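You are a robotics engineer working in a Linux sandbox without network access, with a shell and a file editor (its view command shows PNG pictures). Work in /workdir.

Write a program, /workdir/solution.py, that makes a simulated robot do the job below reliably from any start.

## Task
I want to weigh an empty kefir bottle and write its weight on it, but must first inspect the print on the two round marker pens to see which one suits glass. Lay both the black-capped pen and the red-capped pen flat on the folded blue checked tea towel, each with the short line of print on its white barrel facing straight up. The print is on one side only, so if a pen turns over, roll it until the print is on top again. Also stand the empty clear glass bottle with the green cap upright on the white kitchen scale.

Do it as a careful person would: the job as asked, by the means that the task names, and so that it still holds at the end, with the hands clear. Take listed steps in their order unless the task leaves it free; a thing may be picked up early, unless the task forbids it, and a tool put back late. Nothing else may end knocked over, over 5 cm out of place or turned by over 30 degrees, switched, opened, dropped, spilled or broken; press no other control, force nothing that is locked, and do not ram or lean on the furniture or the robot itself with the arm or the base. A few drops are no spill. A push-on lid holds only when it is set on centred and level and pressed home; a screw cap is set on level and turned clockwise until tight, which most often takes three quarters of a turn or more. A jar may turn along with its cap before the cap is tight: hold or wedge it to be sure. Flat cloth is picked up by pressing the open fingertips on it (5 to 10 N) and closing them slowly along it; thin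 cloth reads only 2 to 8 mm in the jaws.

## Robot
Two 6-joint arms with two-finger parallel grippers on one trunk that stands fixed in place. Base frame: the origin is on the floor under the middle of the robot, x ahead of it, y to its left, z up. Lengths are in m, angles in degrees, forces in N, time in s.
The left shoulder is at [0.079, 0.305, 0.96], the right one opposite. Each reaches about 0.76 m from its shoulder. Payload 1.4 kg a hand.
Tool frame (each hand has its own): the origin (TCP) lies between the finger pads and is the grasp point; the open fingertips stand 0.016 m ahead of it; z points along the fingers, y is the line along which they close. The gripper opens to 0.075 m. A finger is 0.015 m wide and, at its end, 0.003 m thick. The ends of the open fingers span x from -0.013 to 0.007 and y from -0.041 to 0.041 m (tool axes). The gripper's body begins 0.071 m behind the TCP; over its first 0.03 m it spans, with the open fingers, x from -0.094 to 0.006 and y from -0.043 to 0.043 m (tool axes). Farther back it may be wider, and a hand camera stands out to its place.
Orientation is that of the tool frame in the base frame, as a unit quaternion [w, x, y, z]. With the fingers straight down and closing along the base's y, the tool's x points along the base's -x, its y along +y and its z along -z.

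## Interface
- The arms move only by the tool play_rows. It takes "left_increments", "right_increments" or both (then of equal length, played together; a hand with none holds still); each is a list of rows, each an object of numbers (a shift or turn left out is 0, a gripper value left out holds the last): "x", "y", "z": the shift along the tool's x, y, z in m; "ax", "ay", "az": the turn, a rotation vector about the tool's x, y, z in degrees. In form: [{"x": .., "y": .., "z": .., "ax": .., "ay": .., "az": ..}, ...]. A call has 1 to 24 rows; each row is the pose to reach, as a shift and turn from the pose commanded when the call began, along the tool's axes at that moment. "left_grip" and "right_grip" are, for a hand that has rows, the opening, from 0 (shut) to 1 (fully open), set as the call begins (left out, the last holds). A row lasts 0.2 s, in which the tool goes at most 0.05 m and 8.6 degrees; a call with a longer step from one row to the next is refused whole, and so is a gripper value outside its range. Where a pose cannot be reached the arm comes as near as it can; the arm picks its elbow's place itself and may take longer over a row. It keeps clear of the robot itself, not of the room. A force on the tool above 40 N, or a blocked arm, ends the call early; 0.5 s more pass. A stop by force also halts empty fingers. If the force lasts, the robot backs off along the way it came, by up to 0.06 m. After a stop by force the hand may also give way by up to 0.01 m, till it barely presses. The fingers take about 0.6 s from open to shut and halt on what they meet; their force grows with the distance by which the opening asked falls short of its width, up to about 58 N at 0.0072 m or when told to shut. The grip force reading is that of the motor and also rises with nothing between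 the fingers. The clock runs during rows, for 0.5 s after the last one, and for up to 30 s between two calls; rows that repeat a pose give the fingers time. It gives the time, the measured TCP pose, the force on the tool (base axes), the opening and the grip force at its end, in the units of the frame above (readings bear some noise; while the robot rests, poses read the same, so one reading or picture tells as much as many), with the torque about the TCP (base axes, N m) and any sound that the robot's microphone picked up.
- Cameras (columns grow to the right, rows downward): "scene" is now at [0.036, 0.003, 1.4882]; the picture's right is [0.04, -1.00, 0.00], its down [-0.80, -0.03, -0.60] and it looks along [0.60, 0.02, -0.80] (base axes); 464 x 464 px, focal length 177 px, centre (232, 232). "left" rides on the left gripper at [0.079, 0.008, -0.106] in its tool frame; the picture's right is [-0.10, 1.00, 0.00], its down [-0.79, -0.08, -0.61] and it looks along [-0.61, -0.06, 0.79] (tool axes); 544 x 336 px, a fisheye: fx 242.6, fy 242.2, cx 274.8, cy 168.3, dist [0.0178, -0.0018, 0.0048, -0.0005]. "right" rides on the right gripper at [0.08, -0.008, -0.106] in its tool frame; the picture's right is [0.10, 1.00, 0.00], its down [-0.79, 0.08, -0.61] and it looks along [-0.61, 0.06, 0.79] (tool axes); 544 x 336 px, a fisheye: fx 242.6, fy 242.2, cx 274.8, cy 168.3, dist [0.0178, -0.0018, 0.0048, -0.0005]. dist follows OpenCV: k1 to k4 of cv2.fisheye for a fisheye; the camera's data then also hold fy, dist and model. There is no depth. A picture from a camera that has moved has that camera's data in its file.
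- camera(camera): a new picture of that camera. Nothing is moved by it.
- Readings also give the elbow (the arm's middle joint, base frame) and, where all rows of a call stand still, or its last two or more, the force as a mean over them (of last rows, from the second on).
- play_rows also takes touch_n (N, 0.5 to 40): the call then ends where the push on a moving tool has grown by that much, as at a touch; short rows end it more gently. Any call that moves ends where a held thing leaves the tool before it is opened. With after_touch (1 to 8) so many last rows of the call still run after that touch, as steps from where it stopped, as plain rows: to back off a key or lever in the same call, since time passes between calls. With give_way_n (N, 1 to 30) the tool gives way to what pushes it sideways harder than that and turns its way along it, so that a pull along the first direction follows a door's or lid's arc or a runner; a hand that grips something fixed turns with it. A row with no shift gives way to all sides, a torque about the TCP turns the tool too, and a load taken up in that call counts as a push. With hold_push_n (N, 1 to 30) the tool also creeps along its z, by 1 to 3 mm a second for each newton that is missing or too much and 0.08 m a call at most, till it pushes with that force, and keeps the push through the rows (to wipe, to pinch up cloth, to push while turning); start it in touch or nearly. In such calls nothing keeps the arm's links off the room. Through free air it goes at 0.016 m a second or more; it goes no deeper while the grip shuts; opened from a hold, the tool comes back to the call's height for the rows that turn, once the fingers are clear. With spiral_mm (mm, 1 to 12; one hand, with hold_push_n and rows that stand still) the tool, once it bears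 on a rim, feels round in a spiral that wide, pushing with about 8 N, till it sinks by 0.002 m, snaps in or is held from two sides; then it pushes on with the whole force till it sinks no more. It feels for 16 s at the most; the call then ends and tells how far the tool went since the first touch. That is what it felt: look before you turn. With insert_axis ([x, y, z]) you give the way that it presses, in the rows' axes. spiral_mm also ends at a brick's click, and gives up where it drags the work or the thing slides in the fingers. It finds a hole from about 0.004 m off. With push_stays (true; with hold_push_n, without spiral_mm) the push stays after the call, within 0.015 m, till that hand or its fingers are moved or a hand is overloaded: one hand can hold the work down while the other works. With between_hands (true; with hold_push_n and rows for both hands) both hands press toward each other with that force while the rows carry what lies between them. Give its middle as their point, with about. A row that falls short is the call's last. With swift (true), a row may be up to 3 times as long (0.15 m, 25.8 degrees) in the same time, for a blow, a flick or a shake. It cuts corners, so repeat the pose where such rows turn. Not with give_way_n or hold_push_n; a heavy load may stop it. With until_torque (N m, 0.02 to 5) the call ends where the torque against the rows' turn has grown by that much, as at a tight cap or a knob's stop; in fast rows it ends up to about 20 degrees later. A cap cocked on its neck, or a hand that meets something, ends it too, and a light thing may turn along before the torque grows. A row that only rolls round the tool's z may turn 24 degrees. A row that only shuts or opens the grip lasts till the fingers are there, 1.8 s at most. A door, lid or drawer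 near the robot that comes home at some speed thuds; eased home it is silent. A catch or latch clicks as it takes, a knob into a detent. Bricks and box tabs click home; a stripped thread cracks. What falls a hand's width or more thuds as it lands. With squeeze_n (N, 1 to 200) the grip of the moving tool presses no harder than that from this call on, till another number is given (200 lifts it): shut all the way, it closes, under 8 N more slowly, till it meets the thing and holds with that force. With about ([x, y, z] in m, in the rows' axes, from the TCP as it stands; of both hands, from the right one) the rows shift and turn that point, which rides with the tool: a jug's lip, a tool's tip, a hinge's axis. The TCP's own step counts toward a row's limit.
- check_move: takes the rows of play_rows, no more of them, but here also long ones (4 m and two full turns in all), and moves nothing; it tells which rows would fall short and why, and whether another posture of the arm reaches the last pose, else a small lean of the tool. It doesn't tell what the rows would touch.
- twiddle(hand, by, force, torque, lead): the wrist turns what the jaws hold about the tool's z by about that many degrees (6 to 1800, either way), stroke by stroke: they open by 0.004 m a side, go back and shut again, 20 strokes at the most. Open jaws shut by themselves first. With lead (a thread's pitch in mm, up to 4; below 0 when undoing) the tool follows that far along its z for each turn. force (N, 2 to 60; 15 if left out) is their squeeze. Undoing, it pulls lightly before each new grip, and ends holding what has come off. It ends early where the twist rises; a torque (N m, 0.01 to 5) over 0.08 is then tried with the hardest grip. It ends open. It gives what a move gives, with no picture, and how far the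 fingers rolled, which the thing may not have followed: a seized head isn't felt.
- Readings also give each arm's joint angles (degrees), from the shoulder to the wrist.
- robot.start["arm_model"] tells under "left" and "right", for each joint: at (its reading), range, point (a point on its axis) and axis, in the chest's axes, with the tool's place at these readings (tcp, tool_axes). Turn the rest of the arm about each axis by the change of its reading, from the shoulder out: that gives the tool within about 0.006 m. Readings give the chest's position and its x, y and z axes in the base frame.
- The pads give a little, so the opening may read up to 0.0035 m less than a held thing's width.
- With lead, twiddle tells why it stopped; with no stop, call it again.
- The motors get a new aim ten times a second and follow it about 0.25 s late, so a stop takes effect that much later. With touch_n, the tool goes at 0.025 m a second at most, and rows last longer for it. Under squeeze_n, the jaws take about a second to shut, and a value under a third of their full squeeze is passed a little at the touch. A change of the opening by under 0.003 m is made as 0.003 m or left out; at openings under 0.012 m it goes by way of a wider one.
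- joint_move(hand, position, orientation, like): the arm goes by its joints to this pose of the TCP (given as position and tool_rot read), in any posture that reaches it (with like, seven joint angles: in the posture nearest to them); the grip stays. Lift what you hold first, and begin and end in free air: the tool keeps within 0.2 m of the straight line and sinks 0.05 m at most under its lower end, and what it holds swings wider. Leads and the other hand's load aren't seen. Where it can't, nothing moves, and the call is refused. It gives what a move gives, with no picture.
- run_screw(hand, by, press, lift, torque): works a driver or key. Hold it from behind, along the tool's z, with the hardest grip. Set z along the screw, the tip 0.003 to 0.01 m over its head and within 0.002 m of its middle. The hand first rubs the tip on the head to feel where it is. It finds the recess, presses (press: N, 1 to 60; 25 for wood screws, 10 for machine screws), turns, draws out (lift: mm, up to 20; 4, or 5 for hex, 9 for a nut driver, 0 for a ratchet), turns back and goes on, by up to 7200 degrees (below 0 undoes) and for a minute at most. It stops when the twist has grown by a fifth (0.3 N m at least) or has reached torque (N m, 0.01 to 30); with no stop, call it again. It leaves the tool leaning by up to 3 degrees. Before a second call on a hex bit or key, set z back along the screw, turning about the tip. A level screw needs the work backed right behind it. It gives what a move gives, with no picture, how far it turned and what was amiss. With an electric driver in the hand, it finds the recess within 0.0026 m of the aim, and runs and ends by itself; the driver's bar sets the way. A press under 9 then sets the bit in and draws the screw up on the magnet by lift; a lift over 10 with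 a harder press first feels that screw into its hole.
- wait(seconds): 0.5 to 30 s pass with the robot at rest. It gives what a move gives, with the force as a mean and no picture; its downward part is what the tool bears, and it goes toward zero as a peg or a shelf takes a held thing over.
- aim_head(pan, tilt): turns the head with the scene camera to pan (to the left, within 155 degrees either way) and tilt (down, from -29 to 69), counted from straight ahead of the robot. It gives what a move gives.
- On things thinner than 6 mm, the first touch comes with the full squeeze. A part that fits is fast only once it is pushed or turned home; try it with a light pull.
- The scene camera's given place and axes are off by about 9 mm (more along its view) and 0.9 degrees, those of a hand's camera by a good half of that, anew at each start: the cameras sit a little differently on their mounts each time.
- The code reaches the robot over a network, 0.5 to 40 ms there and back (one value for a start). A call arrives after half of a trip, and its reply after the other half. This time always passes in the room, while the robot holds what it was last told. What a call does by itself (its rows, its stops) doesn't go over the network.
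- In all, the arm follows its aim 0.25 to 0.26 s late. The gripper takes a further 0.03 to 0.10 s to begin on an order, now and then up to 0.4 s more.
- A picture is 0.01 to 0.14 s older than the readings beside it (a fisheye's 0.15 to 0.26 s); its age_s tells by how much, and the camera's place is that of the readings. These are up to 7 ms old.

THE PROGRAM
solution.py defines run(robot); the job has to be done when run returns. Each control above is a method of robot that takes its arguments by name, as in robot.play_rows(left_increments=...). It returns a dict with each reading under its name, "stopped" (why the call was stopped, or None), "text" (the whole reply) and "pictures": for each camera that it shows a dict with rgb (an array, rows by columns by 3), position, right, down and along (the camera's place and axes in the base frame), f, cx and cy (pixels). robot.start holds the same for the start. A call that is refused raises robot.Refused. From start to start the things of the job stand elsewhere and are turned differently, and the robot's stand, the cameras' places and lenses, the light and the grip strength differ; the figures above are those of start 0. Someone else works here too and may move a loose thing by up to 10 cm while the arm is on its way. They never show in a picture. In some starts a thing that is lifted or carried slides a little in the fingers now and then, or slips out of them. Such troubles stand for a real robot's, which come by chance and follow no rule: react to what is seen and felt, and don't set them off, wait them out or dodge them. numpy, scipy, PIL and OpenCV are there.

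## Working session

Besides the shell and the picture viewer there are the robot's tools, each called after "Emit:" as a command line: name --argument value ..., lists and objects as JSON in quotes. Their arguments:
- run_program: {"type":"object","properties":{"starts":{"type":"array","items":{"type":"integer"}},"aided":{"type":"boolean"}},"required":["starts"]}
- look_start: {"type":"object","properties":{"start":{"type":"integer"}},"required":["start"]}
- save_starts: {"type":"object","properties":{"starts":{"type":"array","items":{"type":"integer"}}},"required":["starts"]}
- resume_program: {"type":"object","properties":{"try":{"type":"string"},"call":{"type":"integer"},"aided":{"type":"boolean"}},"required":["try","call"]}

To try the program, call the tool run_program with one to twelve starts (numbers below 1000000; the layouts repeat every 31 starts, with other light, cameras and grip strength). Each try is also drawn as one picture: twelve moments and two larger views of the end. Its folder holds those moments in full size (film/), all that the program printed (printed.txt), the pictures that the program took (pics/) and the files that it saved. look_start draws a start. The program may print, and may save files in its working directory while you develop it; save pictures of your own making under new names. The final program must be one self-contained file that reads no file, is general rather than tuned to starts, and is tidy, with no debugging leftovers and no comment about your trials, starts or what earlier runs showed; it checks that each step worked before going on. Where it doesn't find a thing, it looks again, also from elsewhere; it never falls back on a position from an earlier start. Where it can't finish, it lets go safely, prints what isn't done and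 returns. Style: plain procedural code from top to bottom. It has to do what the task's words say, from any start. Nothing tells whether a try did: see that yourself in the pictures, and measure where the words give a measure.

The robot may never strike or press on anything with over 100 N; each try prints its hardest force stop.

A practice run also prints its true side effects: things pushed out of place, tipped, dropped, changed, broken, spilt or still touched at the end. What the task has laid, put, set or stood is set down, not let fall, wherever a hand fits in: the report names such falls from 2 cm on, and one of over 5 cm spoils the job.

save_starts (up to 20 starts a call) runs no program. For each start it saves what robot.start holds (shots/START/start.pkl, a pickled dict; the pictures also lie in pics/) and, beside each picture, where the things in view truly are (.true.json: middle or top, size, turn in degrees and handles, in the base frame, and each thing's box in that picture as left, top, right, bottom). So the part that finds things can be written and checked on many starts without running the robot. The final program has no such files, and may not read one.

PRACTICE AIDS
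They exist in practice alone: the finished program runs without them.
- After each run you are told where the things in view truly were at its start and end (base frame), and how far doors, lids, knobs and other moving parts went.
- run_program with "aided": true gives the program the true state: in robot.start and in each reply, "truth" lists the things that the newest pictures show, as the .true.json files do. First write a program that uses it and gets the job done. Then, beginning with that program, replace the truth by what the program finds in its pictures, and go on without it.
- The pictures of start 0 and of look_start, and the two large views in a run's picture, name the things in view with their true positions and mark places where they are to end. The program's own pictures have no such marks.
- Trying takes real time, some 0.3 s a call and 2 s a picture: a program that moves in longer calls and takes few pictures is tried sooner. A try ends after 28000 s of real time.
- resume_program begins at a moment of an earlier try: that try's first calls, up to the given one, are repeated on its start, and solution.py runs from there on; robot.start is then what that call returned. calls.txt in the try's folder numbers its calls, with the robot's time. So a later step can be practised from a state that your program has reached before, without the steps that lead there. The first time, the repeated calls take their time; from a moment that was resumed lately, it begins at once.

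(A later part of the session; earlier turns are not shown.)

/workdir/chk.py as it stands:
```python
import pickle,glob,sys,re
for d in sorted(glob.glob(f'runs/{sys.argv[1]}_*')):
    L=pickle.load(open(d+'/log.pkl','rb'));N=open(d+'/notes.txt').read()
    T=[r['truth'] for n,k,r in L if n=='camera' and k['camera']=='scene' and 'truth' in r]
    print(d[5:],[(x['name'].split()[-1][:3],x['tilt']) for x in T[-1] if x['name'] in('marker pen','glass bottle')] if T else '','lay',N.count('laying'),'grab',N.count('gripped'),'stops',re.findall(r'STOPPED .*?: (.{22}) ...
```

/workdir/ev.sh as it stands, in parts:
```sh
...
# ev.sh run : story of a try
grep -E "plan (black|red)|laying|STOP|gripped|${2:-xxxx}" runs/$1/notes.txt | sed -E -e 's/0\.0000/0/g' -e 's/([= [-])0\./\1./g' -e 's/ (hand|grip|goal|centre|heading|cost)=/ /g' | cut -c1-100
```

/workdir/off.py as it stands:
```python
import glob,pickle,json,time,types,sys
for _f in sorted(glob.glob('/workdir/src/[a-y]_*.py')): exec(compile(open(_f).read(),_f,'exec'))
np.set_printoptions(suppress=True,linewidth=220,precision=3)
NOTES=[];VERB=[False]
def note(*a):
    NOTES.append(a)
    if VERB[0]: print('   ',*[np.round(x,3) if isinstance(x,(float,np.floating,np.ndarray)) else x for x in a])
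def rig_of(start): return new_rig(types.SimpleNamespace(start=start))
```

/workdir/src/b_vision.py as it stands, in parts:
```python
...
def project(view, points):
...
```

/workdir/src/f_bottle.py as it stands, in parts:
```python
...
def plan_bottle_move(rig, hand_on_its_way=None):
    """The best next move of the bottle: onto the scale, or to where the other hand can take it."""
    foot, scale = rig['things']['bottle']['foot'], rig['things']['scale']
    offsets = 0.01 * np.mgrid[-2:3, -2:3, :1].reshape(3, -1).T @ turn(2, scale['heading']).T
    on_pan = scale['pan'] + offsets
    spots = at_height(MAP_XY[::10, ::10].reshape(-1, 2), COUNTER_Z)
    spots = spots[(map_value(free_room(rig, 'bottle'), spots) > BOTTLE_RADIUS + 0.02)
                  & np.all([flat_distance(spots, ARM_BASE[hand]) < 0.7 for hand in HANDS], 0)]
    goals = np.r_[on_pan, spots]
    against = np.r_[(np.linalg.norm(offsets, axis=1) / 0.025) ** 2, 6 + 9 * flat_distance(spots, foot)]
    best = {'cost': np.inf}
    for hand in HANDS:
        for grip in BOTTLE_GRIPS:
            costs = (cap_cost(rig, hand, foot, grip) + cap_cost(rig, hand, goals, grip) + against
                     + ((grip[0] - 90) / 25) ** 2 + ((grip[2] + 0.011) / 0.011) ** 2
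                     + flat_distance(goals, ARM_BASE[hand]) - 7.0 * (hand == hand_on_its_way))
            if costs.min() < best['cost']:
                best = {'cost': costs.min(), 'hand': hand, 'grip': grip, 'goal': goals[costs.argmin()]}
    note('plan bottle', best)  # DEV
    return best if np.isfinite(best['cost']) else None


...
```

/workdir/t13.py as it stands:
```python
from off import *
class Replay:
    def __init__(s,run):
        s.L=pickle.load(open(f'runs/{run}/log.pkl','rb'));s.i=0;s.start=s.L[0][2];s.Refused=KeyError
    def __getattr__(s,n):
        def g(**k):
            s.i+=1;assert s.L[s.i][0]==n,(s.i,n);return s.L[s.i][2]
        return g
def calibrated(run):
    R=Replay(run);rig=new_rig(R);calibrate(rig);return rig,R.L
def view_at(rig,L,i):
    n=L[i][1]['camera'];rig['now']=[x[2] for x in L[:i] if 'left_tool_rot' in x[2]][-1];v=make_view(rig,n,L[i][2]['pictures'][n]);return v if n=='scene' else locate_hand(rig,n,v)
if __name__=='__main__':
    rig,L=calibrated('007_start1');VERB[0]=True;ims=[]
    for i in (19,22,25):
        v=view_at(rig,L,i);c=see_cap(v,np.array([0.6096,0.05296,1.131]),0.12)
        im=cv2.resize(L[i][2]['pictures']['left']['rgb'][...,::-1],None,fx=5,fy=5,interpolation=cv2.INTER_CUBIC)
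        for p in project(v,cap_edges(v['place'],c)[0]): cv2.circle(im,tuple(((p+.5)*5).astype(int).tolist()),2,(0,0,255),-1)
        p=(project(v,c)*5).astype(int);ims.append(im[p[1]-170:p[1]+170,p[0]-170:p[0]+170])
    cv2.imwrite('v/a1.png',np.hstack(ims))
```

Emit:
run_program --starts '[126,128,130,134,136,138,139,147,149,150,152,153]' --aided true

```text
start 126: the program ran to its end; ended at 269 s after 159 calls; force stops 0; side effects: none; picture: runs/015_start126/film.png
truly, at the start (base frame, m): marker pen middle [0.553, -0.259, 0.919], turned 141.0 degrees; folded tea towel middle [0.479, -0.057, 0.918], turned -120.0 degrees; marker pen middle [0.483, 0.129, 0.919], turned -180.0 degrees; glass bottle middle [0.706, 0.049, 1.023], turned 18.0 degrees; kitchen scale pan top [0.588, 0.27, 0.928], turned -90.0 degrees; kitchen scale middle [0.57, 0.27, 0.919], turned -90.0 degrees; top left unit drawer middle [0.627, 0.5, 0.786], slid to 0.0 (shut 0.0, open 0.475); right middle cupboard door middle [0.429, -0.399, 0.515], turned to 0.0 degrees (shut 0.0, open 108.0)
truly, at the end (base frame, m): marker pen middle [0.48, -0.08, 0.936], turned 180.0 degrees; folded tea towel middle [0.48, -0.058, 0.918], turned -119.0 degrees; marker pen middle [0.48, -0.035, 0.936], turned -179.0 degrees; glass bottle middle [0.591, 0.274, 1.041], turned 39.0 degrees; kitchen scale pan top [0.588, 0.27, 0.928], turned -90.0 degrees; wooden spoon middle [0.47, -0.8, 0.918], turned -90.0 degrees; kitchen scale middle [0.57, 0.27, 0.919], turned -90.0 degrees; green bottle cap middle [0.591, 0.274, 1.149], turned 39.0 degrees
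truly, parts that move: top left unit drawer slides from 0 (shut) to 475 (open) mm: 0 at the start, 0 to 0 on the way, 0 at the end; right middle cupboard door turns from 0 (shut) to 108 (open) degrees: 0 at the start, 0 to 0 on the way, 0 at the end; kitchen scale tare button slides from 0 (shut) to 2 (open) mm: -0 at the start, -0 to -0 on the way, -0 at the end; left middle cupboard door turns from 0 (shut) to 108 (open) degrees: 0 at the start, 0 to 0 on the way, 0 at the end; dial turns from 0 (shut) to 355 (open) degrees: 0 at the start, 0 to 0 on the way, 0 at the end; kettle switch turns from 0 (shut) to 14 (open) degrees: 0 at the start, 0 to 0 on the way, 0 at the end

start 128: the program ran to its end; ended at 304 s after 184 calls; force stops 0; side effects: none; picture: runs/015_start128/film.png
truly, at the start (base frame, m): marker pen middle [0.518, -0.318, 0.919], turned 156.0 degrees; folded tea towel middle [0.502, -0.161, 0.918], turned 176.0 degrees; marker pen middle [0.471, 0.018, 0.919], turned 36.0 degrees; glass bottle middle [0.726, -0.048, 1.023], turned 89.0 degrees; kitchen scale pan top [0.588, 0.17, 0.928], turned -90.0 degrees; kitchen scale tare button middle [0.484, 0.115, 0.929], slid to -0.0 (shut 0.0, open 0.002); kitchen scale middle [0.57, 0.17, 0.919], turned -90.0 degrees; top left unit drawer middle [0.627, 0.4, 0.786], slid to 0.0 (shut 0.0, open 0.475); second left unit drawer middle [0.627, 0.4, 0.641], slid to 0.0 (shut 0.0, open 0.475); left middle cupboard door middle [0.429, -0.101, 0.515], turned to 0.0 degrees (shut 0.0, open 108.0); right middle cupboard door middle [0.429, -0.499, 0.515], turned to 0.0 degrees (shut 0.0, open 108.0); kitchen timer middle [0.71, 0.49, 0.927], turned -80.0 degrees
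truly, at the end (base frame, m): marker pen middle [0.504, -0.182, 0.936], turned -167.0 degrees; folded tea towel middle [0.502, -0.161, 0.918], turned 175.0 degrees; marker pen middle [0.498, -0.138, 0.936], turned 12.0 degrees; glass bottle middle [0.596, 0.173, 1.041], turned 110.0 degrees; kitchen scale pan top [0.588, 0.17, 0.928], turned -90.0 degrees
truly, parts that move: kitchen scale tare button slides from 0 (shut) to 2 (open) mm: -0 at the start, -0 to -0 on the way, -0 at the end; top left unit drawer slides from 0 (shut) to 475 (open) mm: 0 at the start, 0 to 0 on the way, 0 at the end; second left unit drawer slides from 0 (shut) to 475 (open) mm: 0 at the start, 0 to 0 on the way, 0 at the end; left middle cupboard door turns from 0 (shut) to 108 (open) degrees: 0 at the start, 0 to 0 on the way, 0 at the end; right middle cupboard door turns from 0 (shut) to 108 (open) degrees: 0 at the start, 0 to 0 on the way, 0 at the end; dial turns from 0 (shut) to 355 (open) degrees: 0 at the start, 0 to 0 on the way, 0 at the end; kettle switch turns from 0 (shut) to 14 (open) degrees: 0 at the start, 0 to 0 on the way, 0 at the end

start 130: the program ran to its end; ended at 254 s after 149 calls; force stops 0; side effects: none; picture: runs/015_start130/film.png
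truly, at the start (base frame, m): marker pen middle [0.465, -0.225, 0.919], turned -138.0 degrees; folded tea towel middle [0.494, -0.021, 0.918], turned -59.0 degrees; marker pen middle [0.483, 0.137, 0.919], turned -173.0 degrees; glass bottle middle [0.722, 0.088, 1.023], turned 84.0 degrees; kitchen scale pan top [0.588, 0.27, 0.928], turned -90.0 degrees; kitchen scale tare button middle [0.484, 0.215, 0.929], slid to -0.0 (shut 0.0, open 0.002); kitchen scale middle [0.57, 0.27, 0.919], turned -90.0 degrees; top left unit drawer middle [0.627, 0.5, 0.786], slid to 0.0 (shut 0.0, open 0.475); right middle cupboard door middle [0.429, -0.399, 0.515], turned to 0.0 degrees (shut 0.0, open 108.0)
truly, at the end (base frame, m): marker pen middle [0.488, -0.039, 0.936], turned 168.0 degrees; folded tea towel middle [0.495, -0.022, 0.918], turned -59.0 degrees; marker pen middle [0.5, 0.002, 0.936], turned 168.0 degrees; glass bottle middle [0.598, 0.271, 1.041], turned 96.0 degrees; kitchen scale pan top [0.588, 0.27, 0.928], turned -90.0 degrees; wooden spoon middle [0.47, -0.8, 0.918], turned -90.0 degrees; kitchen scale middle [0.57, 0.27, 0.919], turned -90.0 degrees; green bottle cap middle [0.598, 0.271, 1.149], turned 96.0 degrees
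truly, parts that move: kitchen scale tare button slides from 0 (shut) to 2 (open) mm: -0 at the start, -0 to -0 on the way, -0 at the end; top left unit drawer slides from 0 (shut) to 475 (open) mm: 0 at the start, 0 to 0 on the way, 0 at the end; right middle cupboard door turns from 0 (shut) to 108 (open) degrees: 0 at the start, 0 to 0 on the way, 0 at the end; left middle cupboard door turns from 0 (shut) to 108 (open) degrees: 0 at the start, 0 to 0 on the way, 0 at the end; dial turns from 0 (shut) to 355 (open) degrees: 0 at the start, 0 to 0 on the way, 0 at the end; kettle switch turns from 0 (shut) to 14 (open) degrees: 0 at the start, 0 to 0 on the way, 0 at the end

start 134: the program ran to its end; ended at 2141 s after 1600 calls; force stops 0; side effects: folded tea towel was pushed out of place; picture: runs/015_start134/film.png
truly, at the start (base frame, m): marker pen middle [0.606, -0.311, 0.919], turned -13.0 degrees; folded tea towel middle [0.571, -0.095, 0.918], turned -158.0 degrees; marker pen middle [0.456, 0.095, 0.919], turned 167.0 degrees; glass bottle middle [0.725, 0.004, 1.023], turned -98.0 degrees; kitchen scale pan top [0.588, 0.22, 0.928], turned -90.0 degrees; kitchen scale tare button middle [0.484, 0.165, 0.929], slid to -0.0 (shut 0.0, open 0.002); kitchen scale middle [0.57, 0.22, 0.919], turned -90.0 degrees; top left unit drawer middle [0.627, 0.45, 0.786], slid to 0.0 (shut 0.0, open 0.475); right middle cupboard door middle [0.429, -0.449, 0.515], turned to 0.0 degrees (shut 0.0, open 108.0); second left unit drawer middle [0.627, 0.45, 0.641], slid to 0.0 (shut 0.0, open 0.475)
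truly, at the end (base frame, m): marker pen middle [0.569, -0.13, 0.936], turned 14.0 degrees; folded tea towel middle [0.556, -0.105, 0.918], turned -121.0 degrees; marker pen middle [0.558, -0.081, 0.936], turned 12.0 degrees; glass bottle middle [0.585, 0.223, 1.041], turned -83.0 degrees; kitchen scale pan top [0.588, 0.22, 0.928], turned -90.0 degrees; wooden spoon middle [0.47, -0.85, 0.918], turned -90.0 degrees
truly, parts that move: kitchen scale tare button slides from 0 (shut) to 2 (open) mm: -0 at the start, -0 to -0 on the way, -0 at the end; top left unit drawer slides from 0 (shut) to 475 (open) mm: 0 at the start, 0 to 0 on the way, 0 at the end; right middle cupboard door turns from 0 (shut) to 108 (open) degrees: 0 at the start, 0 to 0 on the way, 0 at the end; second left unit drawer slides from 0 (shut) to 475 (open) mm: 0 at the start, 0 to 0 on the way, 0 at the end; left middle cupboard door turns from 0 (shut) to 108 (open) degrees: 0 at the start, 0 to 0 on the way, 0 at the end; dial turns from 0 (shut) to 355 (open) degrees: 0 at the start, 0 to 0 on the way, 0 at the end; kettle switch turns from 0 (shut) to 14 (open) degrees: 0 at the start, 0 to 0 on the way, 0 at the end

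start 136: the program ran to its end; ended at 300 s after 180 calls; force stops 0; side effects: none; picture: runs/015_start136/film.png
truly, at the start (base frame, m): marker pen middle [0.489, -0.26, 0.919], turned -13.0 degrees; folded tea towel middle [0.471, -0.043, 0.918], turned -80.0 degrees; marker pen middle [0.487, 0.1, 0.919], turned -167.0 degrees; glass bottle middle [0.693, 0.008, 1.023], turned -159.0 degrees; kitchen scale pan top [0.538, 0.27, 0.928], turned -90.0 degrees; kitchen scale tare button middle [0.434, 0.215, 0.929], slid to -0.0 (shut 0.0, open 0.002); kitchen scale middle [0.52, 0.27, 0.919], turned -90.0 degrees; right middle cupboard door middle [0.379, -0.399, 0.515], turned to 0.0 degrees (shut 0.0, open 108.0); top left unit drawer middle [0.577, 0.5, 0.786], slid to 0.0 (shut 0.0, open 0.475); muslin jar cover middle [0.73, -0.39, 0.91], its own corners [[0.635, -0.328, 0.91], [0.668, -0.485, 0.91], [0.825, -0.452, 0.91], [0.792, -0.295, 0.91]], 100% lying open; dial middle [0.66, 0.59, 0.958], turned to 0.0 degrees (shut 0.0, open 355.0)
truly, at the end (base frame, m): marker pen middle [0.467, -0.067, 0.936], turned -12.0 degrees; folded tea towel middle [0.471, -0.043, 0.918], turned -80.0 degrees; marker pen middle [0.476, -0.017, 0.936], turned 169.0 degrees; glass bottle middle [0.547, 0.267, 1.041], turned -142.0 degrees; kitchen scale pan top [0.538, 0.27, 0.928], turned -90.0 degrees; wooden spoon middle [0.42, -0.8, 0.918], turned -90.0 degrees; kitchen scale middle [0.52, 0.27, 0.919], turned -90.0 degrees; green bottle cap middle [0.547, 0.267, 1.149], turned -142.0 degrees; top left unit drawer middle [0.577, 0.5, 0.786], slid to 0.0 (shut 0.0, open 0.475); dial middle [0.66, 0.59, 0.958], turned to 0.0 degrees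 (shut 0.0, open 355.0); kitchen timer middle [0.66, 0.59, 0.927], turned -80.0 degrees
truly, parts that move: kitchen scale tare button slides from 0 (shut) to 2 (open) mm: -0 at the start, -0 to -0 on the way, -0 at the end; right middle cupboard door turns from 0 (shut) to 108 (open) degrees: 0 at the start, 0 to 0 on the way, 0 at the end; top left unit drawer slides from 0 (shut) to 475 (open) mm: 0 at the start, 0 to 0 on the way, 0 at the end; dial turns from 0 (shut) to 355 (open) degrees: 0 at the start, 0 to 0 on the way, 0 at the end; left middle cupboard door turns from 0 (shut) to 108 (open) degrees: 0 at the start, 0 to 0 on the way, 0 at the end; kettle switch turns from 0 (shut) to 14 (open) degrees: 0 at the start, 0 to 0 on the way, 0 at the end

start 138: the program ran to its end; ended at 259 s after 165 calls; force stops 0; side effects: none; picture: runs/015_start138/film.png
truly, at the start (base frame, m): marker pen middle [0.489, -0.383, 0.919], turned 134.0 degrees; folded tea towel middle [0.476, -0.167, 0.918], turned -64.0 degrees; marker pen middle [0.528, 0.016, 0.919], turned 162.0 degrees; glass bottle middle [0.662, -0.038, 1.023], turned -20.0 degrees; kitchen scale pan top [0.538, 0.17, 0.928], turned -90.0 degrees; kitchen scale tare button middle [0.434, 0.115, 0.929], slid to -0.0 (shut 0.0, open 0.002); kitchen scale middle [0.52, 0.17, 0.919], turned -90.0 degrees; top left unit drawer middle [0.577, 0.4, 0.786], slid to 0.0 (shut 0.0, open 0.475); dial middle [0.66, 0.49, 0.958], turned to 0.0 degrees (shut 0.0, open 355.0); kitchen timer middle [0.66, 0.49, 0.927], turned -80.0 degrees
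truly, at the end (base frame, m): marker pen middle [0.467, -0.184, 0.936], turned 156.0 degrees; folded tea towel middle [0.476, -0.167, 0.918], turned -64.0 degrees; marker pen middle [0.487, -0.144, 0.936], turned 156.0 degrees; glass bottle middle [0.547, 0.168, 1.041], turned -8.0 degrees; kitchen scale pan top [0.538, 0.17, 0.928], turned -90.0 degrees; dial middle [0.66, 0.49, 0.958], turned to 0.0 degrees (shut 0.0, open 355.0); kitchen timer middle [0.66, 0.49, 0.927], turned -80.0 degrees; top left unit drawer middle [0.577, 0.4, 0.786], slid to 0.0 (shut 0.0, open 0.475)
truly, parts that move: kitchen scale tare button slides from 0 (shut) to 2 (open) mm: -0 at the start, -0 to -0 on the way, -0 at the end; top left unit drawer slides from 0 (shut) to 475 (open) mm: 0 at the start, 0 to 0 on the way, 0 at the end; dial turns from 0 (shut) to 355 (open) degrees: 0 at the start, 0 to 0 on the way, 0 at the end; right middle cupboard door turns from 0 (shut) to 108 (open) degrees: 0 at the start, 0 to 0 on the way, 0 at the end; left middle cupboard door turns from 0 (shut) to 108 (open) degrees: 0 at the start, 0 to 0 on the way, 0 at the end

start 139: the program ran to its end; ended at 263 s after 160 calls; force stops 0; side effects: none; picture: runs/015_start139/film.png
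truly, at the start (base frame, m): marker pen middle [0.491, -0.297, 0.919], turned 27.0 degrees; folded tea towel middle [0.423, -0.089, 0.918], turned -39.0 degrees; marker pen middle [0.55, 0.075, 0.919], turned 12.0 degrees; glass bottle middle [0.679, -0.016, 1.023], turned 95.0 degrees; kitchen scale pan top [0.538, 0.22, 0.928], turned -90.0 degrees; kitchen scale tare button middle [0.434, 0.165, 0.929], slid to -0.0 (shut 0.0, open 0.002); kitchen scale middle [0.52, 0.22, 0.919], turned -90.0 degrees; top left unit drawer middle [0.577, 0.45, 0.786], slid to 0.0 (shut 0.0, open 0.475); second left unit drawer middle [0.577, 0.45, 0.641], slid to 0.0 (shut 0.0, open 0.475); right middle cupboard door middle [0.379, -0.449, 0.515], turned to 0.0 degrees (shut 0.0, open 108.0); kitchen timer middle [0.66, 0.54, 0.927], turned -80.0 degrees; dial middle [0.66, 0.54, 0.958], turned to 0.0 degrees (shut 0.0, open 355.0); muslin jar cover middle [0.73, -0.44, 0.91], its own corners [[0.635, -0.378, 0.91], [0.668, -0.535, 0.91], [0.825, -0.502, 0.91], [0.792, -0.345, 0.91]], 100% lying open
truly, at the end (base frame, m): marker pen middle [0.419, -0.113, 0.936], turned -12.0 degrees; folded tea towel middle [0.423, -0.089, 0.918], turned -39.0 degrees; marker pen middle [0.429, -0.069, 0.936], turned -12.0 degrees; glass bottle middle [0.55, 0.219, 1.041], turned 113.0 degrees; kitchen scale pan top [0.538, 0.22, 0.928], turned -90.0 degrees; wooden spoon middle [0.42, -0.85, 0.918], turned -90.0 degrees; dial middle [0.66, 0.54, 0.958], turned to 0.0 degrees (shut 0.0, open 355.0); kitchen scale middle [0.52, 0.22, 0.919], turned -90.0 degrees; kitchen timer middle [0.66, 0.54, 0.927], turned -80.0 degrees; top left unit drawer middle [0.577, 0.45, 0.786], slid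 to 0.0 (shut 0.0, open 0.475); green bottle cap middle [0.55, 0.219, 1.149], turned 113.0 degrees
truly, parts that move: kitchen scale tare button slides from 0 (shut) to 2 (open) mm: -0 at the start, -0 to -0 on the way, -0 at the end; top left unit drawer slides from 0 (shut) to 475 (open) mm: 0 at the start, 0 to 0 on the way, 0 at the end; second left unit drawer slides from 0 (shut) to 475 (open) mm: 0 at the start, 0 to 0 on the way, 0 at the end; right middle cupboard door turns from 0 (shut) to 108 (open) degrees: 0 at the start, 0 to 0 on the way, 0 at the end; dial turns from 0 (shut) to 355 (open) degrees: 0 at the start, 0 to 0 on the way, 0 at the end; left middle cupboard door turns from 0 (shut) to 108 (open) degrees: 0 at the start, 0 to 0 on the way, 0 at the end; kettle switch turns from 0 (shut) to 14 (open) degrees: 0 at the start, 0 to 0 on the way, 0 at the end

start 147: the program ran to its end; ended at 256 s after 158 calls; force stops 0; side effects: none; picture: runs/015_start147/film.png
truly, at the start (base frame, m): marker pen middle [0.467, -0.376, 0.919], turned 106.0 degrees; folded tea towel middle [0.535, -0.154, 0.918], turned -74.0 degrees; marker pen middle [0.45, 0.034, 0.919], turned 15.0 degrees; glass bottle middle [0.65, 0.02, 1.023], turned -90.0 degrees; kitchen scale pan top [0.538, 0.17, 0.928], turned -90.0 degrees; kitchen scale tare button middle [0.434, 0.115, 0.929], slid to -0.0 (shut 0.0, open 0.002); top left unit drawer middle [0.577, 0.4, 0.786], slid to 0.0 (shut 0.0, open 0.475); kitchen scale middle [0.52, 0.17, 0.919], turned -90.0 degrees; second left unit drawer middle [0.577, 0.4, 0.641], slid to 0.0 (shut 0.0, open 0.475); kitchen timer middle [0.66, 0.49, 0.927], turned -80.0 degrees; dial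 middle [0.66, 0.49, 0.958], turned to 0.0 degrees (shut 0.0, open 355.0); right middle cupboard door middle [0.379, -0.499, 0.515], turned to 0.0 degrees (shut 0.0, open 108.0)
truly, at the end (base frame, m): marker pen middle [0.539, -0.174, 0.936], turned -168.0 degrees; folded tea towel middle [0.536, -0.153, 0.918], turned -74.0 degrees; marker pen middle [0.533, -0.13, 0.936], turned 12.0 degrees; glass bottle middle [0.55, 0.168, 1.041], turned -80.0 degrees; kitchen scale pan top [0.538, 0.17, 0.928], turned -90.0 degrees; dial middle [0.66, 0.49, 0.958], turned to 0.0 degrees (shut 0.0, open 355.0); kitchen timer middle [0.66, 0.49, 0.927], turned -80.0 degrees; top left unit drawer middle [0.577, 0.4, 0.786], slid to 0.0 (shut 0.0, open 0.475)
truly, parts that move: kitchen scale tare button slides from 0 (shut) to 2 (open) mm: -0 at the start, -0 to -0 on the way, -0 at the end; top left unit drawer slides from 0 (shut) to 475 (open) mm: 0 at the start, 0 to 0 on the way, 0 at the end; second left unit drawer slides from 0 (shut) to 475 (open) mm: 0 at the start, 0 to 0 on the way, 0 at the end; dial turns from 0 (shut) to 355 (open) degrees: 0 at the start, 0 to 0 on the way, 0 at the end; right middle cupboard door turns from 0 (shut) to 108 (open) degrees: 0 at the start, 0 to 0 on the way, 0 at the end; left middle cupboard door turns from 0 (shut) to 108 (open) degrees: 0 at the start, 0 to 0 on the way, 0 at the end; kettle switch turns from 0 (shut) to 14 (open) degrees: 0 at the start, 0 to 0 on the way, 0 at the end

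start 149: the program ran to its end; ended at 249 s after 152 calls; force stops 0; side effects: none; picture: runs/015_start149/film.png
truly, at the start (base frame, m): marker pen middle [0.474, -0.38, 0.919], turned 135.0 degrees; folded tea towel middle [0.549, -0.172, 0.918], turned 112.0 degrees; marker pen middle [0.536, 0.023, 0.919], turned -7.0 degrees; glass bottle middle [0.713, -0.006, 1.023], turned 127.0 degrees; kitchen scale pan top [0.588, 0.17, 0.928], turned -90.0 degrees; kitchen scale tare button middle [0.484, 0.115, 0.929], slid to -0.0 (shut 0.0, open 0.002); kitchen scale middle [0.57, 0.17, 0.919], turned -90.0 degrees; top left unit drawer middle [0.627, 0.4, 0.786], slid to 0.0 (shut 0.0, open 0.475); wooden spoon middle [0.47, -0.9, 0.918], turned -90.0 degrees; right middle cupboard door middle [0.429, -0.499, 0.515], turned to 0.0 degrees (shut 0.0, open 108.0); second left unit drawer middle [0.627, 0.4, 0.641], slid to 0.0 (shut 0.0, open 0.475); kitchen timer middle [0.71, 0.49, 0.927], turned -80.0 degrees
truly, at the end (base frame, m): marker pen middle [0.542, -0.189, 0.936], turned 168.0 degrees; folded tea towel middle [0.55, -0.172, 0.918], turned 112.0 degrees; marker pen middle [0.554, -0.152, 0.936], turned -13.0 degrees; glass bottle middle [0.594, 0.168, 1.041], turned 138.0 degrees; kitchen scale pan top [0.588, 0.17, 0.928], turned -90.0 degrees
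truly, parts that move: kitchen scale tare button slides from 0 (shut) to 2 (open) mm: -0 at the start, -0 to -0 on the way, -0 at the end; top left unit drawer slides from 0 (shut) to 475 (open) mm: 0 at the start, 0 to 0 on the way, 0 at the end; right middle cupboard door turns from 0 (shut) to 108 (open) degrees: 0 at the start, 0 to 0 on the way, 0 at the end; second left unit drawer slides from 0 (shut) to 475 (open) mm: 0 at the start, 0 to 0 on the way, 0 at the end; dial turns from 0 (shut) to 355 (open) degrees: 0 at the start, 0 to 0 on the way, 0 at the end; left middle cupboard door turns from 0 (shut) to 108 (open) degrees: 0 at the start, 0 to 0 on the way, 0 at the end; kettle switch turns from 0 (shut) to 14 (open) degrees: 0 at the start, 0 to 0 on the way, 0 at the end

start 150: the program ran to its end; ended at 263 s after 160 calls; force stops 0; side effects: none; picture: runs/015_start150/film.png
truly, at the start (base frame, m): marker pen middle [0.489, -0.303, 0.919], turned -106.0 degrees; folded tea towel middle [0.571, -0.099, 0.918], turned -23.0 degrees; marker pen middle [0.511, 0.091, 0.919], turned -10.0 degrees; glass bottle middle [0.725, 0.002, 1.023], turned -83.0 degrees; kitchen scale pan top [0.538, 0.22, 0.928], turned -90.0 degrees; kitchen scale tare button middle [0.434, 0.165, 0.929], slid to -0.0 (shut 0.0, open 0.002); kitchen scale middle [0.52, 0.22, 0.919], turned -90.0 degrees; top left unit drawer middle [0.577, 0.45, 0.786], slid to 0.0 (shut 0.0, open 0.475); dial middle [0.66, 0.54, 0.958], turned to 0.0 degrees (shut 0.0, open 355.0); kitchen timer middle [0.66, 0.54, 0.927], turned -80.0 degrees
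truly, at the end (base frame, m): marker pen middle [0.56, -0.117, 0.936], turned 156.0 degrees; folded tea towel middle [0.572, -0.099, 0.918], turned -23.0 degrees; marker pen middle [0.582, -0.067, 0.936], turned -24.0 degrees; glass bottle middle [0.542, 0.219, 1.041], turned -65.0 degrees; kitchen scale pan top [0.538, 0.22, 0.928], turned -90.0 degrees; kitchen scale middle [0.52, 0.22, 0.919], turned -90.0 degrees; dial middle [0.66, 0.54, 0.958], turned to 0.0 degrees (shut 0.0, open 355.0); wooden spoon middle [0.42, -0.85, 0.918], turned -90.0 degrees; green bottle cap middle [0.542, 0.219, 1.149], turned -65.0 degrees; top left unit drawer middle [0.577, 0.45, 0.786], slid to 0.0 (shut 0.0, open 0.475); kitchen timer middle [0.66, 0.54, 0.927], turned -80.0 degrees
truly, parts that move: kitchen scale tare button slides from 0 (shut) to 2 (open) mm: -0 at the start, -0 to -0 on the way, -0 at the end; top left unit drawer slides from 0 (shut) to 475 (open) mm: 0 at the start, 0 to 0 on the way, 0 at the end; dial turns from 0 (shut) to 355 (open) degrees: 0 at the start, 0 to 0 on the way, 0 at the end; right middle cupboard door turns from 0 (shut) to 108 (open) degrees: 0 at the start, 0 to 0 on the way, 0 at the end; left middle cupboard door turns from 0 (shut) to 108 (open) degrees: 0 at the start, 0 to 0 on the way, 0 at the end

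start 152: the program ran to its end; ended at 255 s after 155 calls; force stops 0; side effects: none; picture: runs/015_start152/film.png
truly, at the start (base frame, m): marker pen middle [0.491, -0.383, 0.919], turned 115.0 degrees; folded tea towel middle [0.519, -0.152, 0.918], turned 65.0 degrees; marker pen middle [0.496, -0.001, 0.919], turned -165.0 degrees; glass bottle middle [0.722, -0.073, 1.023], turned -114.0 degrees; kitchen scale pan top [0.538, 0.17, 0.928], turned -90.0 degrees; kitchen scale tare button middle [0.434, 0.115, 0.929], slid to -0.0 (shut 0.0, open 0.002); top left unit drawer middle [0.577, 0.4, 0.786], slid to 0.0 (shut 0.0, open 0.475); kitchen scale middle [0.52, 0.17, 0.919], turned -90.0 degrees; second left unit drawer middle [0.577, 0.4, 0.641], slid to 0.0 (shut 0.0, open 0.475); kitchen timer middle [0.66, 0.49, 0.927], turned -80.0 degrees; dial middle [0.66, 0.49, 0.958], turned to 0.0 degrees (shut 0.0, open 355.0); right middle cupboard door middle [0.379, -0.499, 0.515], turned to 0.0 degrees (shut 0.0, open 108.0)
truly, at the end (base frame, m): marker pen middle [0.52, -0.172, 0.936], turned 179.0 degrees; folded tea towel middle [0.52, -0.152, 0.918], turned 65.0 degrees; marker pen middle [0.519, -0.128, 0.936], turned 179.0 degrees; glass bottle middle [0.545, 0.174, 1.041], turned -87.0 degrees; kitchen scale pan top [0.538, 0.17, 0.928], turned -90.0 degrees; dial middle [0.66, 0.49, 0.958], turned to 0.0 degrees (shut 0.0, open 355.0); kitchen timer middle [0.66, 0.49, 0.927], turned -80.0 degrees; top left unit drawer middle [0.577, 0.4, 0.786], slid to 0.0 (shut 0.0, open 0.475)
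truly, parts that move: kitchen scale tare button slides from 0 (shut) to 2 (open) mm: -0 at the start, -0 to -0 on the way, -0 at the end; top left unit drawer slides from 0 (shut) to 475 (open) mm: 0 at the start, 0 to 0 on the way, 0 at the end; second left unit drawer slides from 0 (shut) to 475 (open) mm: 0 at the start, 0 to 0 on the way, 0 at the end; dial turns from 0 (shut) to 355 (open) degrees: 0 at the start, 0 to 0 on the way, 0 at the end; right middle cupboard door turns from 0 (shut) to 108 (open) degrees: 0 at the start, 0 to 0 on the way, 0 at the end; left middle cupboard door turns from 0 (shut) to 108 (open) degrees: 0 at the start, 0 to 0 on the way, 0 at the end; kettle switch turns from 0 (shut) to 14 (open) degrees: 0 at the start, 0 to 0 on the way, 0 at the end

start 153: the program ran to its end; ended at 313 s after 187 calls; force stops 0; side effects: none; picture: runs/015_start153/film.png
truly, at the start (base frame, m): marker pen middle [0.551, -0.284, 0.919], turned 171.0 degrees; folded tea towel middle [0.42, -0.106, 0.918], turned 94.0 degrees; marker pen middle [0.485, 0.074, 0.919], turned -162.0 degrees; glass bottle middle [0.673, 0.045, 1.023], turned 129.0 degrees; kitchen scale pan top [0.538, 0.22, 0.928], turned -90.0 degrees; kitchen scale tare button middle [0.434, 0.165, 0.929], slid to -0.0 (shut 0.0, open 0.002); kitchen scale middle [0.52, 0.22, 0.919], turned -90.0 degrees; top left unit drawer middle [0.577, 0.45, 0.786], slid to 0.0 (shut 0.0, open 0.475); dial middle [0.66, 0.54, 0.958], turned to 0.0 degrees (shut 0.0, open 355.0); kitchen timer middle [0.66, 0.54, 0.927], turned -80.0 degrees
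truly, at the end (base frame, m): marker pen middle [0.412, -0.122, 0.936], turned 156.0 degrees; folded tea towel middle [0.42, -0.107, 0.918], turned 93.0 degrees; marker pen middle [0.424, -0.082, 0.936], turned 156.0 degrees; glass bottle middle [0.545, 0.221, 1.041], turned 142.0 degrees; kitchen scale pan top [0.538, 0.22, 0.928], turned -90.0 degrees; dial middle [0.66, 0.54, 0.958], turned to 0.0 degrees (shut 0.0, open 355.0); top left unit drawer middle [0.577, 0.45, 0.786], slid to 0.0 (shut 0.0, open 0.475); wooden spoon middle [0.42, -0.85, 0.918], turned -90.0 degrees; kitchen timer middle [0.66, 0.54, 0.927], turned -80.0 degrees; kitchen scale middle [0.52, 0.22, 0.919], turned -90.0 degrees; green bottle cap middle [0.545, 0.221, 1.149], turned 142.0 degrees
truly, parts that move: kitchen scale tare button slides from 0 (shut) to 2 (open) mm: -0 at the start, -0 to -0 on the way, -0 at the end; top left unit drawer slides from 0 (shut) to 475 (open) mm: 0 at the start, 0 to 0 on the way, 0 at the end; dial turns from 0 (shut) to 355 (open) degrees: 0 at the start, 0 to 0 on the way, 0 at the end; left middle cupboard door turns from 0 (shut) to 108 (open) degrees: 0 at the start, 0 to 0 on the way, 0 at the end
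```

```bash
cd /workdir; python3 chk.py 015
```

```text
015_start126 [('pen', 0), ('pen', 0), ('bot', 0)] lay 2 grab 1 stops [] 0 locfail 3 ['cpu', '36.47'] 
015_start128 [('pen', 0), ('pen', 0), ('bot', 0)] lay 2 grab 2 stops ['the held thing left th'] 1 locfail 6 ['cpu', '40.57'] 
015_start130 [('pen', 0), ('pen', 0), ('bot', 0)] lay 2 grab 1 stops [] 0 locfail 3 ['cpu', '35.38'] 
015_start134 [('pen', 0), ('pen', 0), ('bot', 0)] lay 43 grab 1 stops [] 0 locfail 3 ['cpu', '173.6'] 
015_start136 [('pen', 0), ('pen', 0), ('bot', 0)] lay 2 grab 2 stops ['the held thing left th'] 1 locfail 6 ['cpu', '41.57'] 
015_start138 [('pen', 0), ('pen', 0), ('bot', 0)] lay 2 grab 1 stops [] 0 locfail 3 ['cpu', '37.54'] 
015_start139 [('pen', 0), ('pen', 0), ('bot', 0)] lay 2 grab 1 stops [] 0 locfail 3 ['cpu', '37.16'] 
015_start147 [('pen', 0), ('pen', 0), ('bot', 0)] lay 2 grab 1 stops [] 0 locfail 3 ['cpu', '36.56'] 
015_start149 [('pen', 0), ('pen', 0), ('bot', 0)] lay 2 grab 1 stops [] 0 locfail 3 ['cpu', '35.7'] 
015_start150 [('pen', 0), ('pen', 0), ('bot', 0)] lay 2 grab 1 stops [] 0 locfail 3 ['cpu', '35.36'] 
015_start152 [('pen', 0), ('pen', 0), ('bot', 0)] lay 2 grab 1 stops [] 0 locfail 3 ['cpu', '36.54'] 
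015_start153 [('pen', 0), ('pen', 0), ('bot', 0)] lay 3 grab 1 stops [] 0 locfail 3 ['cpu', '41.5'] 
```

```bash
cd /workdir && cat > story.py <<'E'
import sys,re
# story.py run first last : per pen move: plan, true tilts at the inspection, measured roll, laying
N=open(f'runs/{sys.argv[1]}/notes.txt').read().split('\n');out=[];cur=None
for l in N:
    w=l.split(' ',2)
    if len(w)<3: continue
    t=w[2]
    if re.match('plan (black|red)',t):
        m=re.match(r'plan (\w+) cost=(\S+)(?: hand=(\w)\w+ grip=(\[.*?\]) goal=(\w))?',t);cur=[w[0],m[1][0],m[2][:3],m[3] or '',(m[4] or '').replace('0.0000','0'),m[5] or ''];out.append(cur);first=True
    elif cur is None: continue
    elif t.startswith('plan bottle'): cur=None
    elif t.startswith('CAM') and 'scene' not in t: last='t'+'/'.join(re.findall(r'pen\[.*?\] y-?\d+ t(\d+)',t));(cur.append(last) if last not in cur[-6:] else 0)
    elif t.startswith('ink') and first: cur.append('ink(%.2f,%.0f,%.0f)'%tuple(map(float,t.split()[1:])))
    elif t.startswith('pen ') and first: r=t.split()[-1];cur.append('roll '+r[:5]+' fit '+t.split()[-3][:4]);first=False
    elif t.startswith('laying'): x=t.split();cur.append('lay %.0f>%.0f lean %.0f'%(float(x[1]),float(x[2]),float(x[4])))
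    elif t.startswith('STOP'): cur.append('STOP')
for c in out[int(sys.argv[2]):int(sys.argv[3])]: print(*c)
E
python3 story.py 015_start134 0 24; python3 story.py 015_start153 0 24
```

```text
18 b 3.1 r [0 38 0 0] t t0/0 ink(0.32,15,19) roll 0.974 fit 1 t1/0 lay 0>0 lean 0 t2/0
49 b 1.5 r [0 38 0 0] t t0/0 ink(0.35,14,20) roll -1.44 fit 1
56 r 7.3 l [180 18 0 0] c t0/0 ink(0.29,10,16) roll -0.46 fit 1 t0/4 lay -1>0 lean 0 t0/1
84 r 4.9 r [0 34 0 -0.042] t t0/0 ink(0.18,13,11) roll 1.989 fit 1 lay 0>0 lean 0 t0/1
119 r 2.3 r [0 38 0 -0.042] t t0/0 ink(0.04,18,20) roll None fit 0.87 t0/1 lay -140>99 lean 27 t0/42
157 r 2.6 r [0 34 0 -0.042] t t0/36 ink(0.23,51,19) roll 41.45 fit 0.87 t0/35 lay 34>10 lean -9 t0/10
191 r 2.7 r [0 38 4 -0.042] t t0/36 ink(0.05,67,17) roll None fit 0.87 t0/22 lay -139>106 lean 21 t0/57
231 r 2.6 r [0 34 0 -0.042] t t0/54 ink(0.22,73,17) roll 62.29 fit 0.87 lay 53>27 lean -9 t0/28
265 r 2.7 r [0 38 4 -0.042] t t0/54 ink(0.01,38,16) roll None fit 0.87 t0/55 lay -138>95 lean 32 t0/100
298 r 2.6 r [0 34 0 -0.042] t t0/36 ink(0.15,53,21) roll None fit 0.87 t0/37 lay -147>131 lean 13 t0/54
332 r 2.7 r [0 38 4 -0.042] t t0/54 ink(0.03,80,18) roll None fit 0.87 t0/57 lay -139>95 lean 31 t0/101
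372 r 2.3 r [0 34 0 -0.042] t t0/145 ink(0.03,42,24) roll None fit 1 t0/142 lay -148>129 lean 15 t0/162
403 r 2.0 r [0 34 0 -0.042] t t0/162 ink(0.04,-34,16) roll None fit 0.87 lay -143>99 lean 27 t0/153
437 r 2.0 r [0 34 0 -0.042] t t0/162 ink(0.04,-42,14) roll None fit 0.87 t0/161 lay -144>100 lean 26 t0/116
471 b 2.9 r [0 38 0 0] t t0/179 ink(0.29,16,18) roll 1.594 fit 0.97
477 r 3.4 r [0 34 0 -0.042] t t0/179 ink(0.06,42,14) roll None fit 0.87 t0/180 lay -143>100 lean 27 t0/136
508 r 2.1 r [0 34 0 -0.042] t t0/162 ink(0.04,85,19) roll None fit 0.85 t0/163 lay -142>99 lean 28 t0/153
541 r 2.1 r [0 34 0 -0.042] t t0/145 ink(0.04,-29,19) roll None fit 0.86 t0/146 lay -144>100 lean 27 t0/170
581 r 2.1 r [0 34 0 -0.042] t t0/145 ink(0.03,42,18) roll None fit 0.87 t0/149 lay -142>99 lean 28 t0/166
613 r 2.1 r [0 34 0 -0.042] t t0/145 ink(0.03,66,18) roll None fit 0.87 t0/146 lay -143>100 lean 27 t0/170
646 r 2.1 r [0 34 0 -0.042] t t0/145 ink(0.03,53,17) roll None fit 0.87 lay -142>99 lean 28 t0/170
681 r 2.1 r [0 34 0 -0.042] t t0/145 ink(0.04,74,18) roll None fit 0.87 t0/146 lay -142>98 lean 28 t0/170
715 r 2.1 r [0 34 0 -0.042] t t0/145 ink(0.05,83,17) roll None fit 0.87 t0/146 lay -143>99 lean 27 t0/171
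755 r 2.2 r [0 38 4 0] t t0/179 ink(0.06,44,16) roll None fit 1 lay -143>102 lean 24 t0/137
16 b 2.1 r [180 22 0 0] t t90/0 ink(0.46,-86,-42) roll -96.8 fit 0.97
19 b 2.1 r [180 30 4 0] t t90/0 ink(0.10,-33,1) roll None fit 0.98 t86/0 lay -142>102 lean -25 t45/0
53 b 0.0 r [180 6 0 0] t t54/0 ink(0.38,-50,4) roll -59.7 fit 0.97 t52/0 lay -53>27 lean -9 t26/0
86 b 0.0 r [180 6 0 0] t t0/0 ink(0.29,4,2) roll -1.18 fit 1
93 r 2.9 l [180 30 0 0] t t0/0 ink(0.38,8,22) roll -1.87 fit 1 t0/2 lay -2>0 lean -0 t0/1
122 r 1.2 r [180 14 0 0] t t0/0 ink(0.29,4,2) roll -1.17 fit 1
129 b 1.1 r [180 6 0 0] t t0/0 ink(0.20,14,2) roll 1.164 fit 1
```

```bash
cd /workdir && cat > t19.py <<'E'
from t13 import *
import re
run=sys.argv[1];rig,L=calibrated(run);ims=[]
N=open(f'runs/{run}/notes.txt').read()
for i0 in map(int,sys.argv[2:]):
    m=[m for m in re.finditer(r'^(\d+) \S+ pen \[(.*?)\] (\S+)',N,re.M) if int(m[1])>=i0][0]
    i=int(m[1]);c=np.array(m[2].split(),float);v=view_at(rig,L,i);h=L[i][1]['camera']
    p=project(v,c).astype(int);im=L[i][2]['pictures'][h]['rgb'][...,::-1]
    im=np.pad(im,((50,50),(50,50),(0,0)))[p[1]:p[1]+100,p[0]+15:p[0]+85];print(i,im.max((0,1)))
    ims.append(cv2.resize(im,None,fx=4,fy=4,interpolation=cv2.INTER_CUBIC))
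cv2.imwrite('v/a1.png',np.hstack(ims))
E
python3 t19.py 015_start134 49 84 119 126 131
```

```text
53 [248 255 255]
91 [255 255 255]
123 [212 229 254]
129 [221 238 255]
133 [199 220 250]
```

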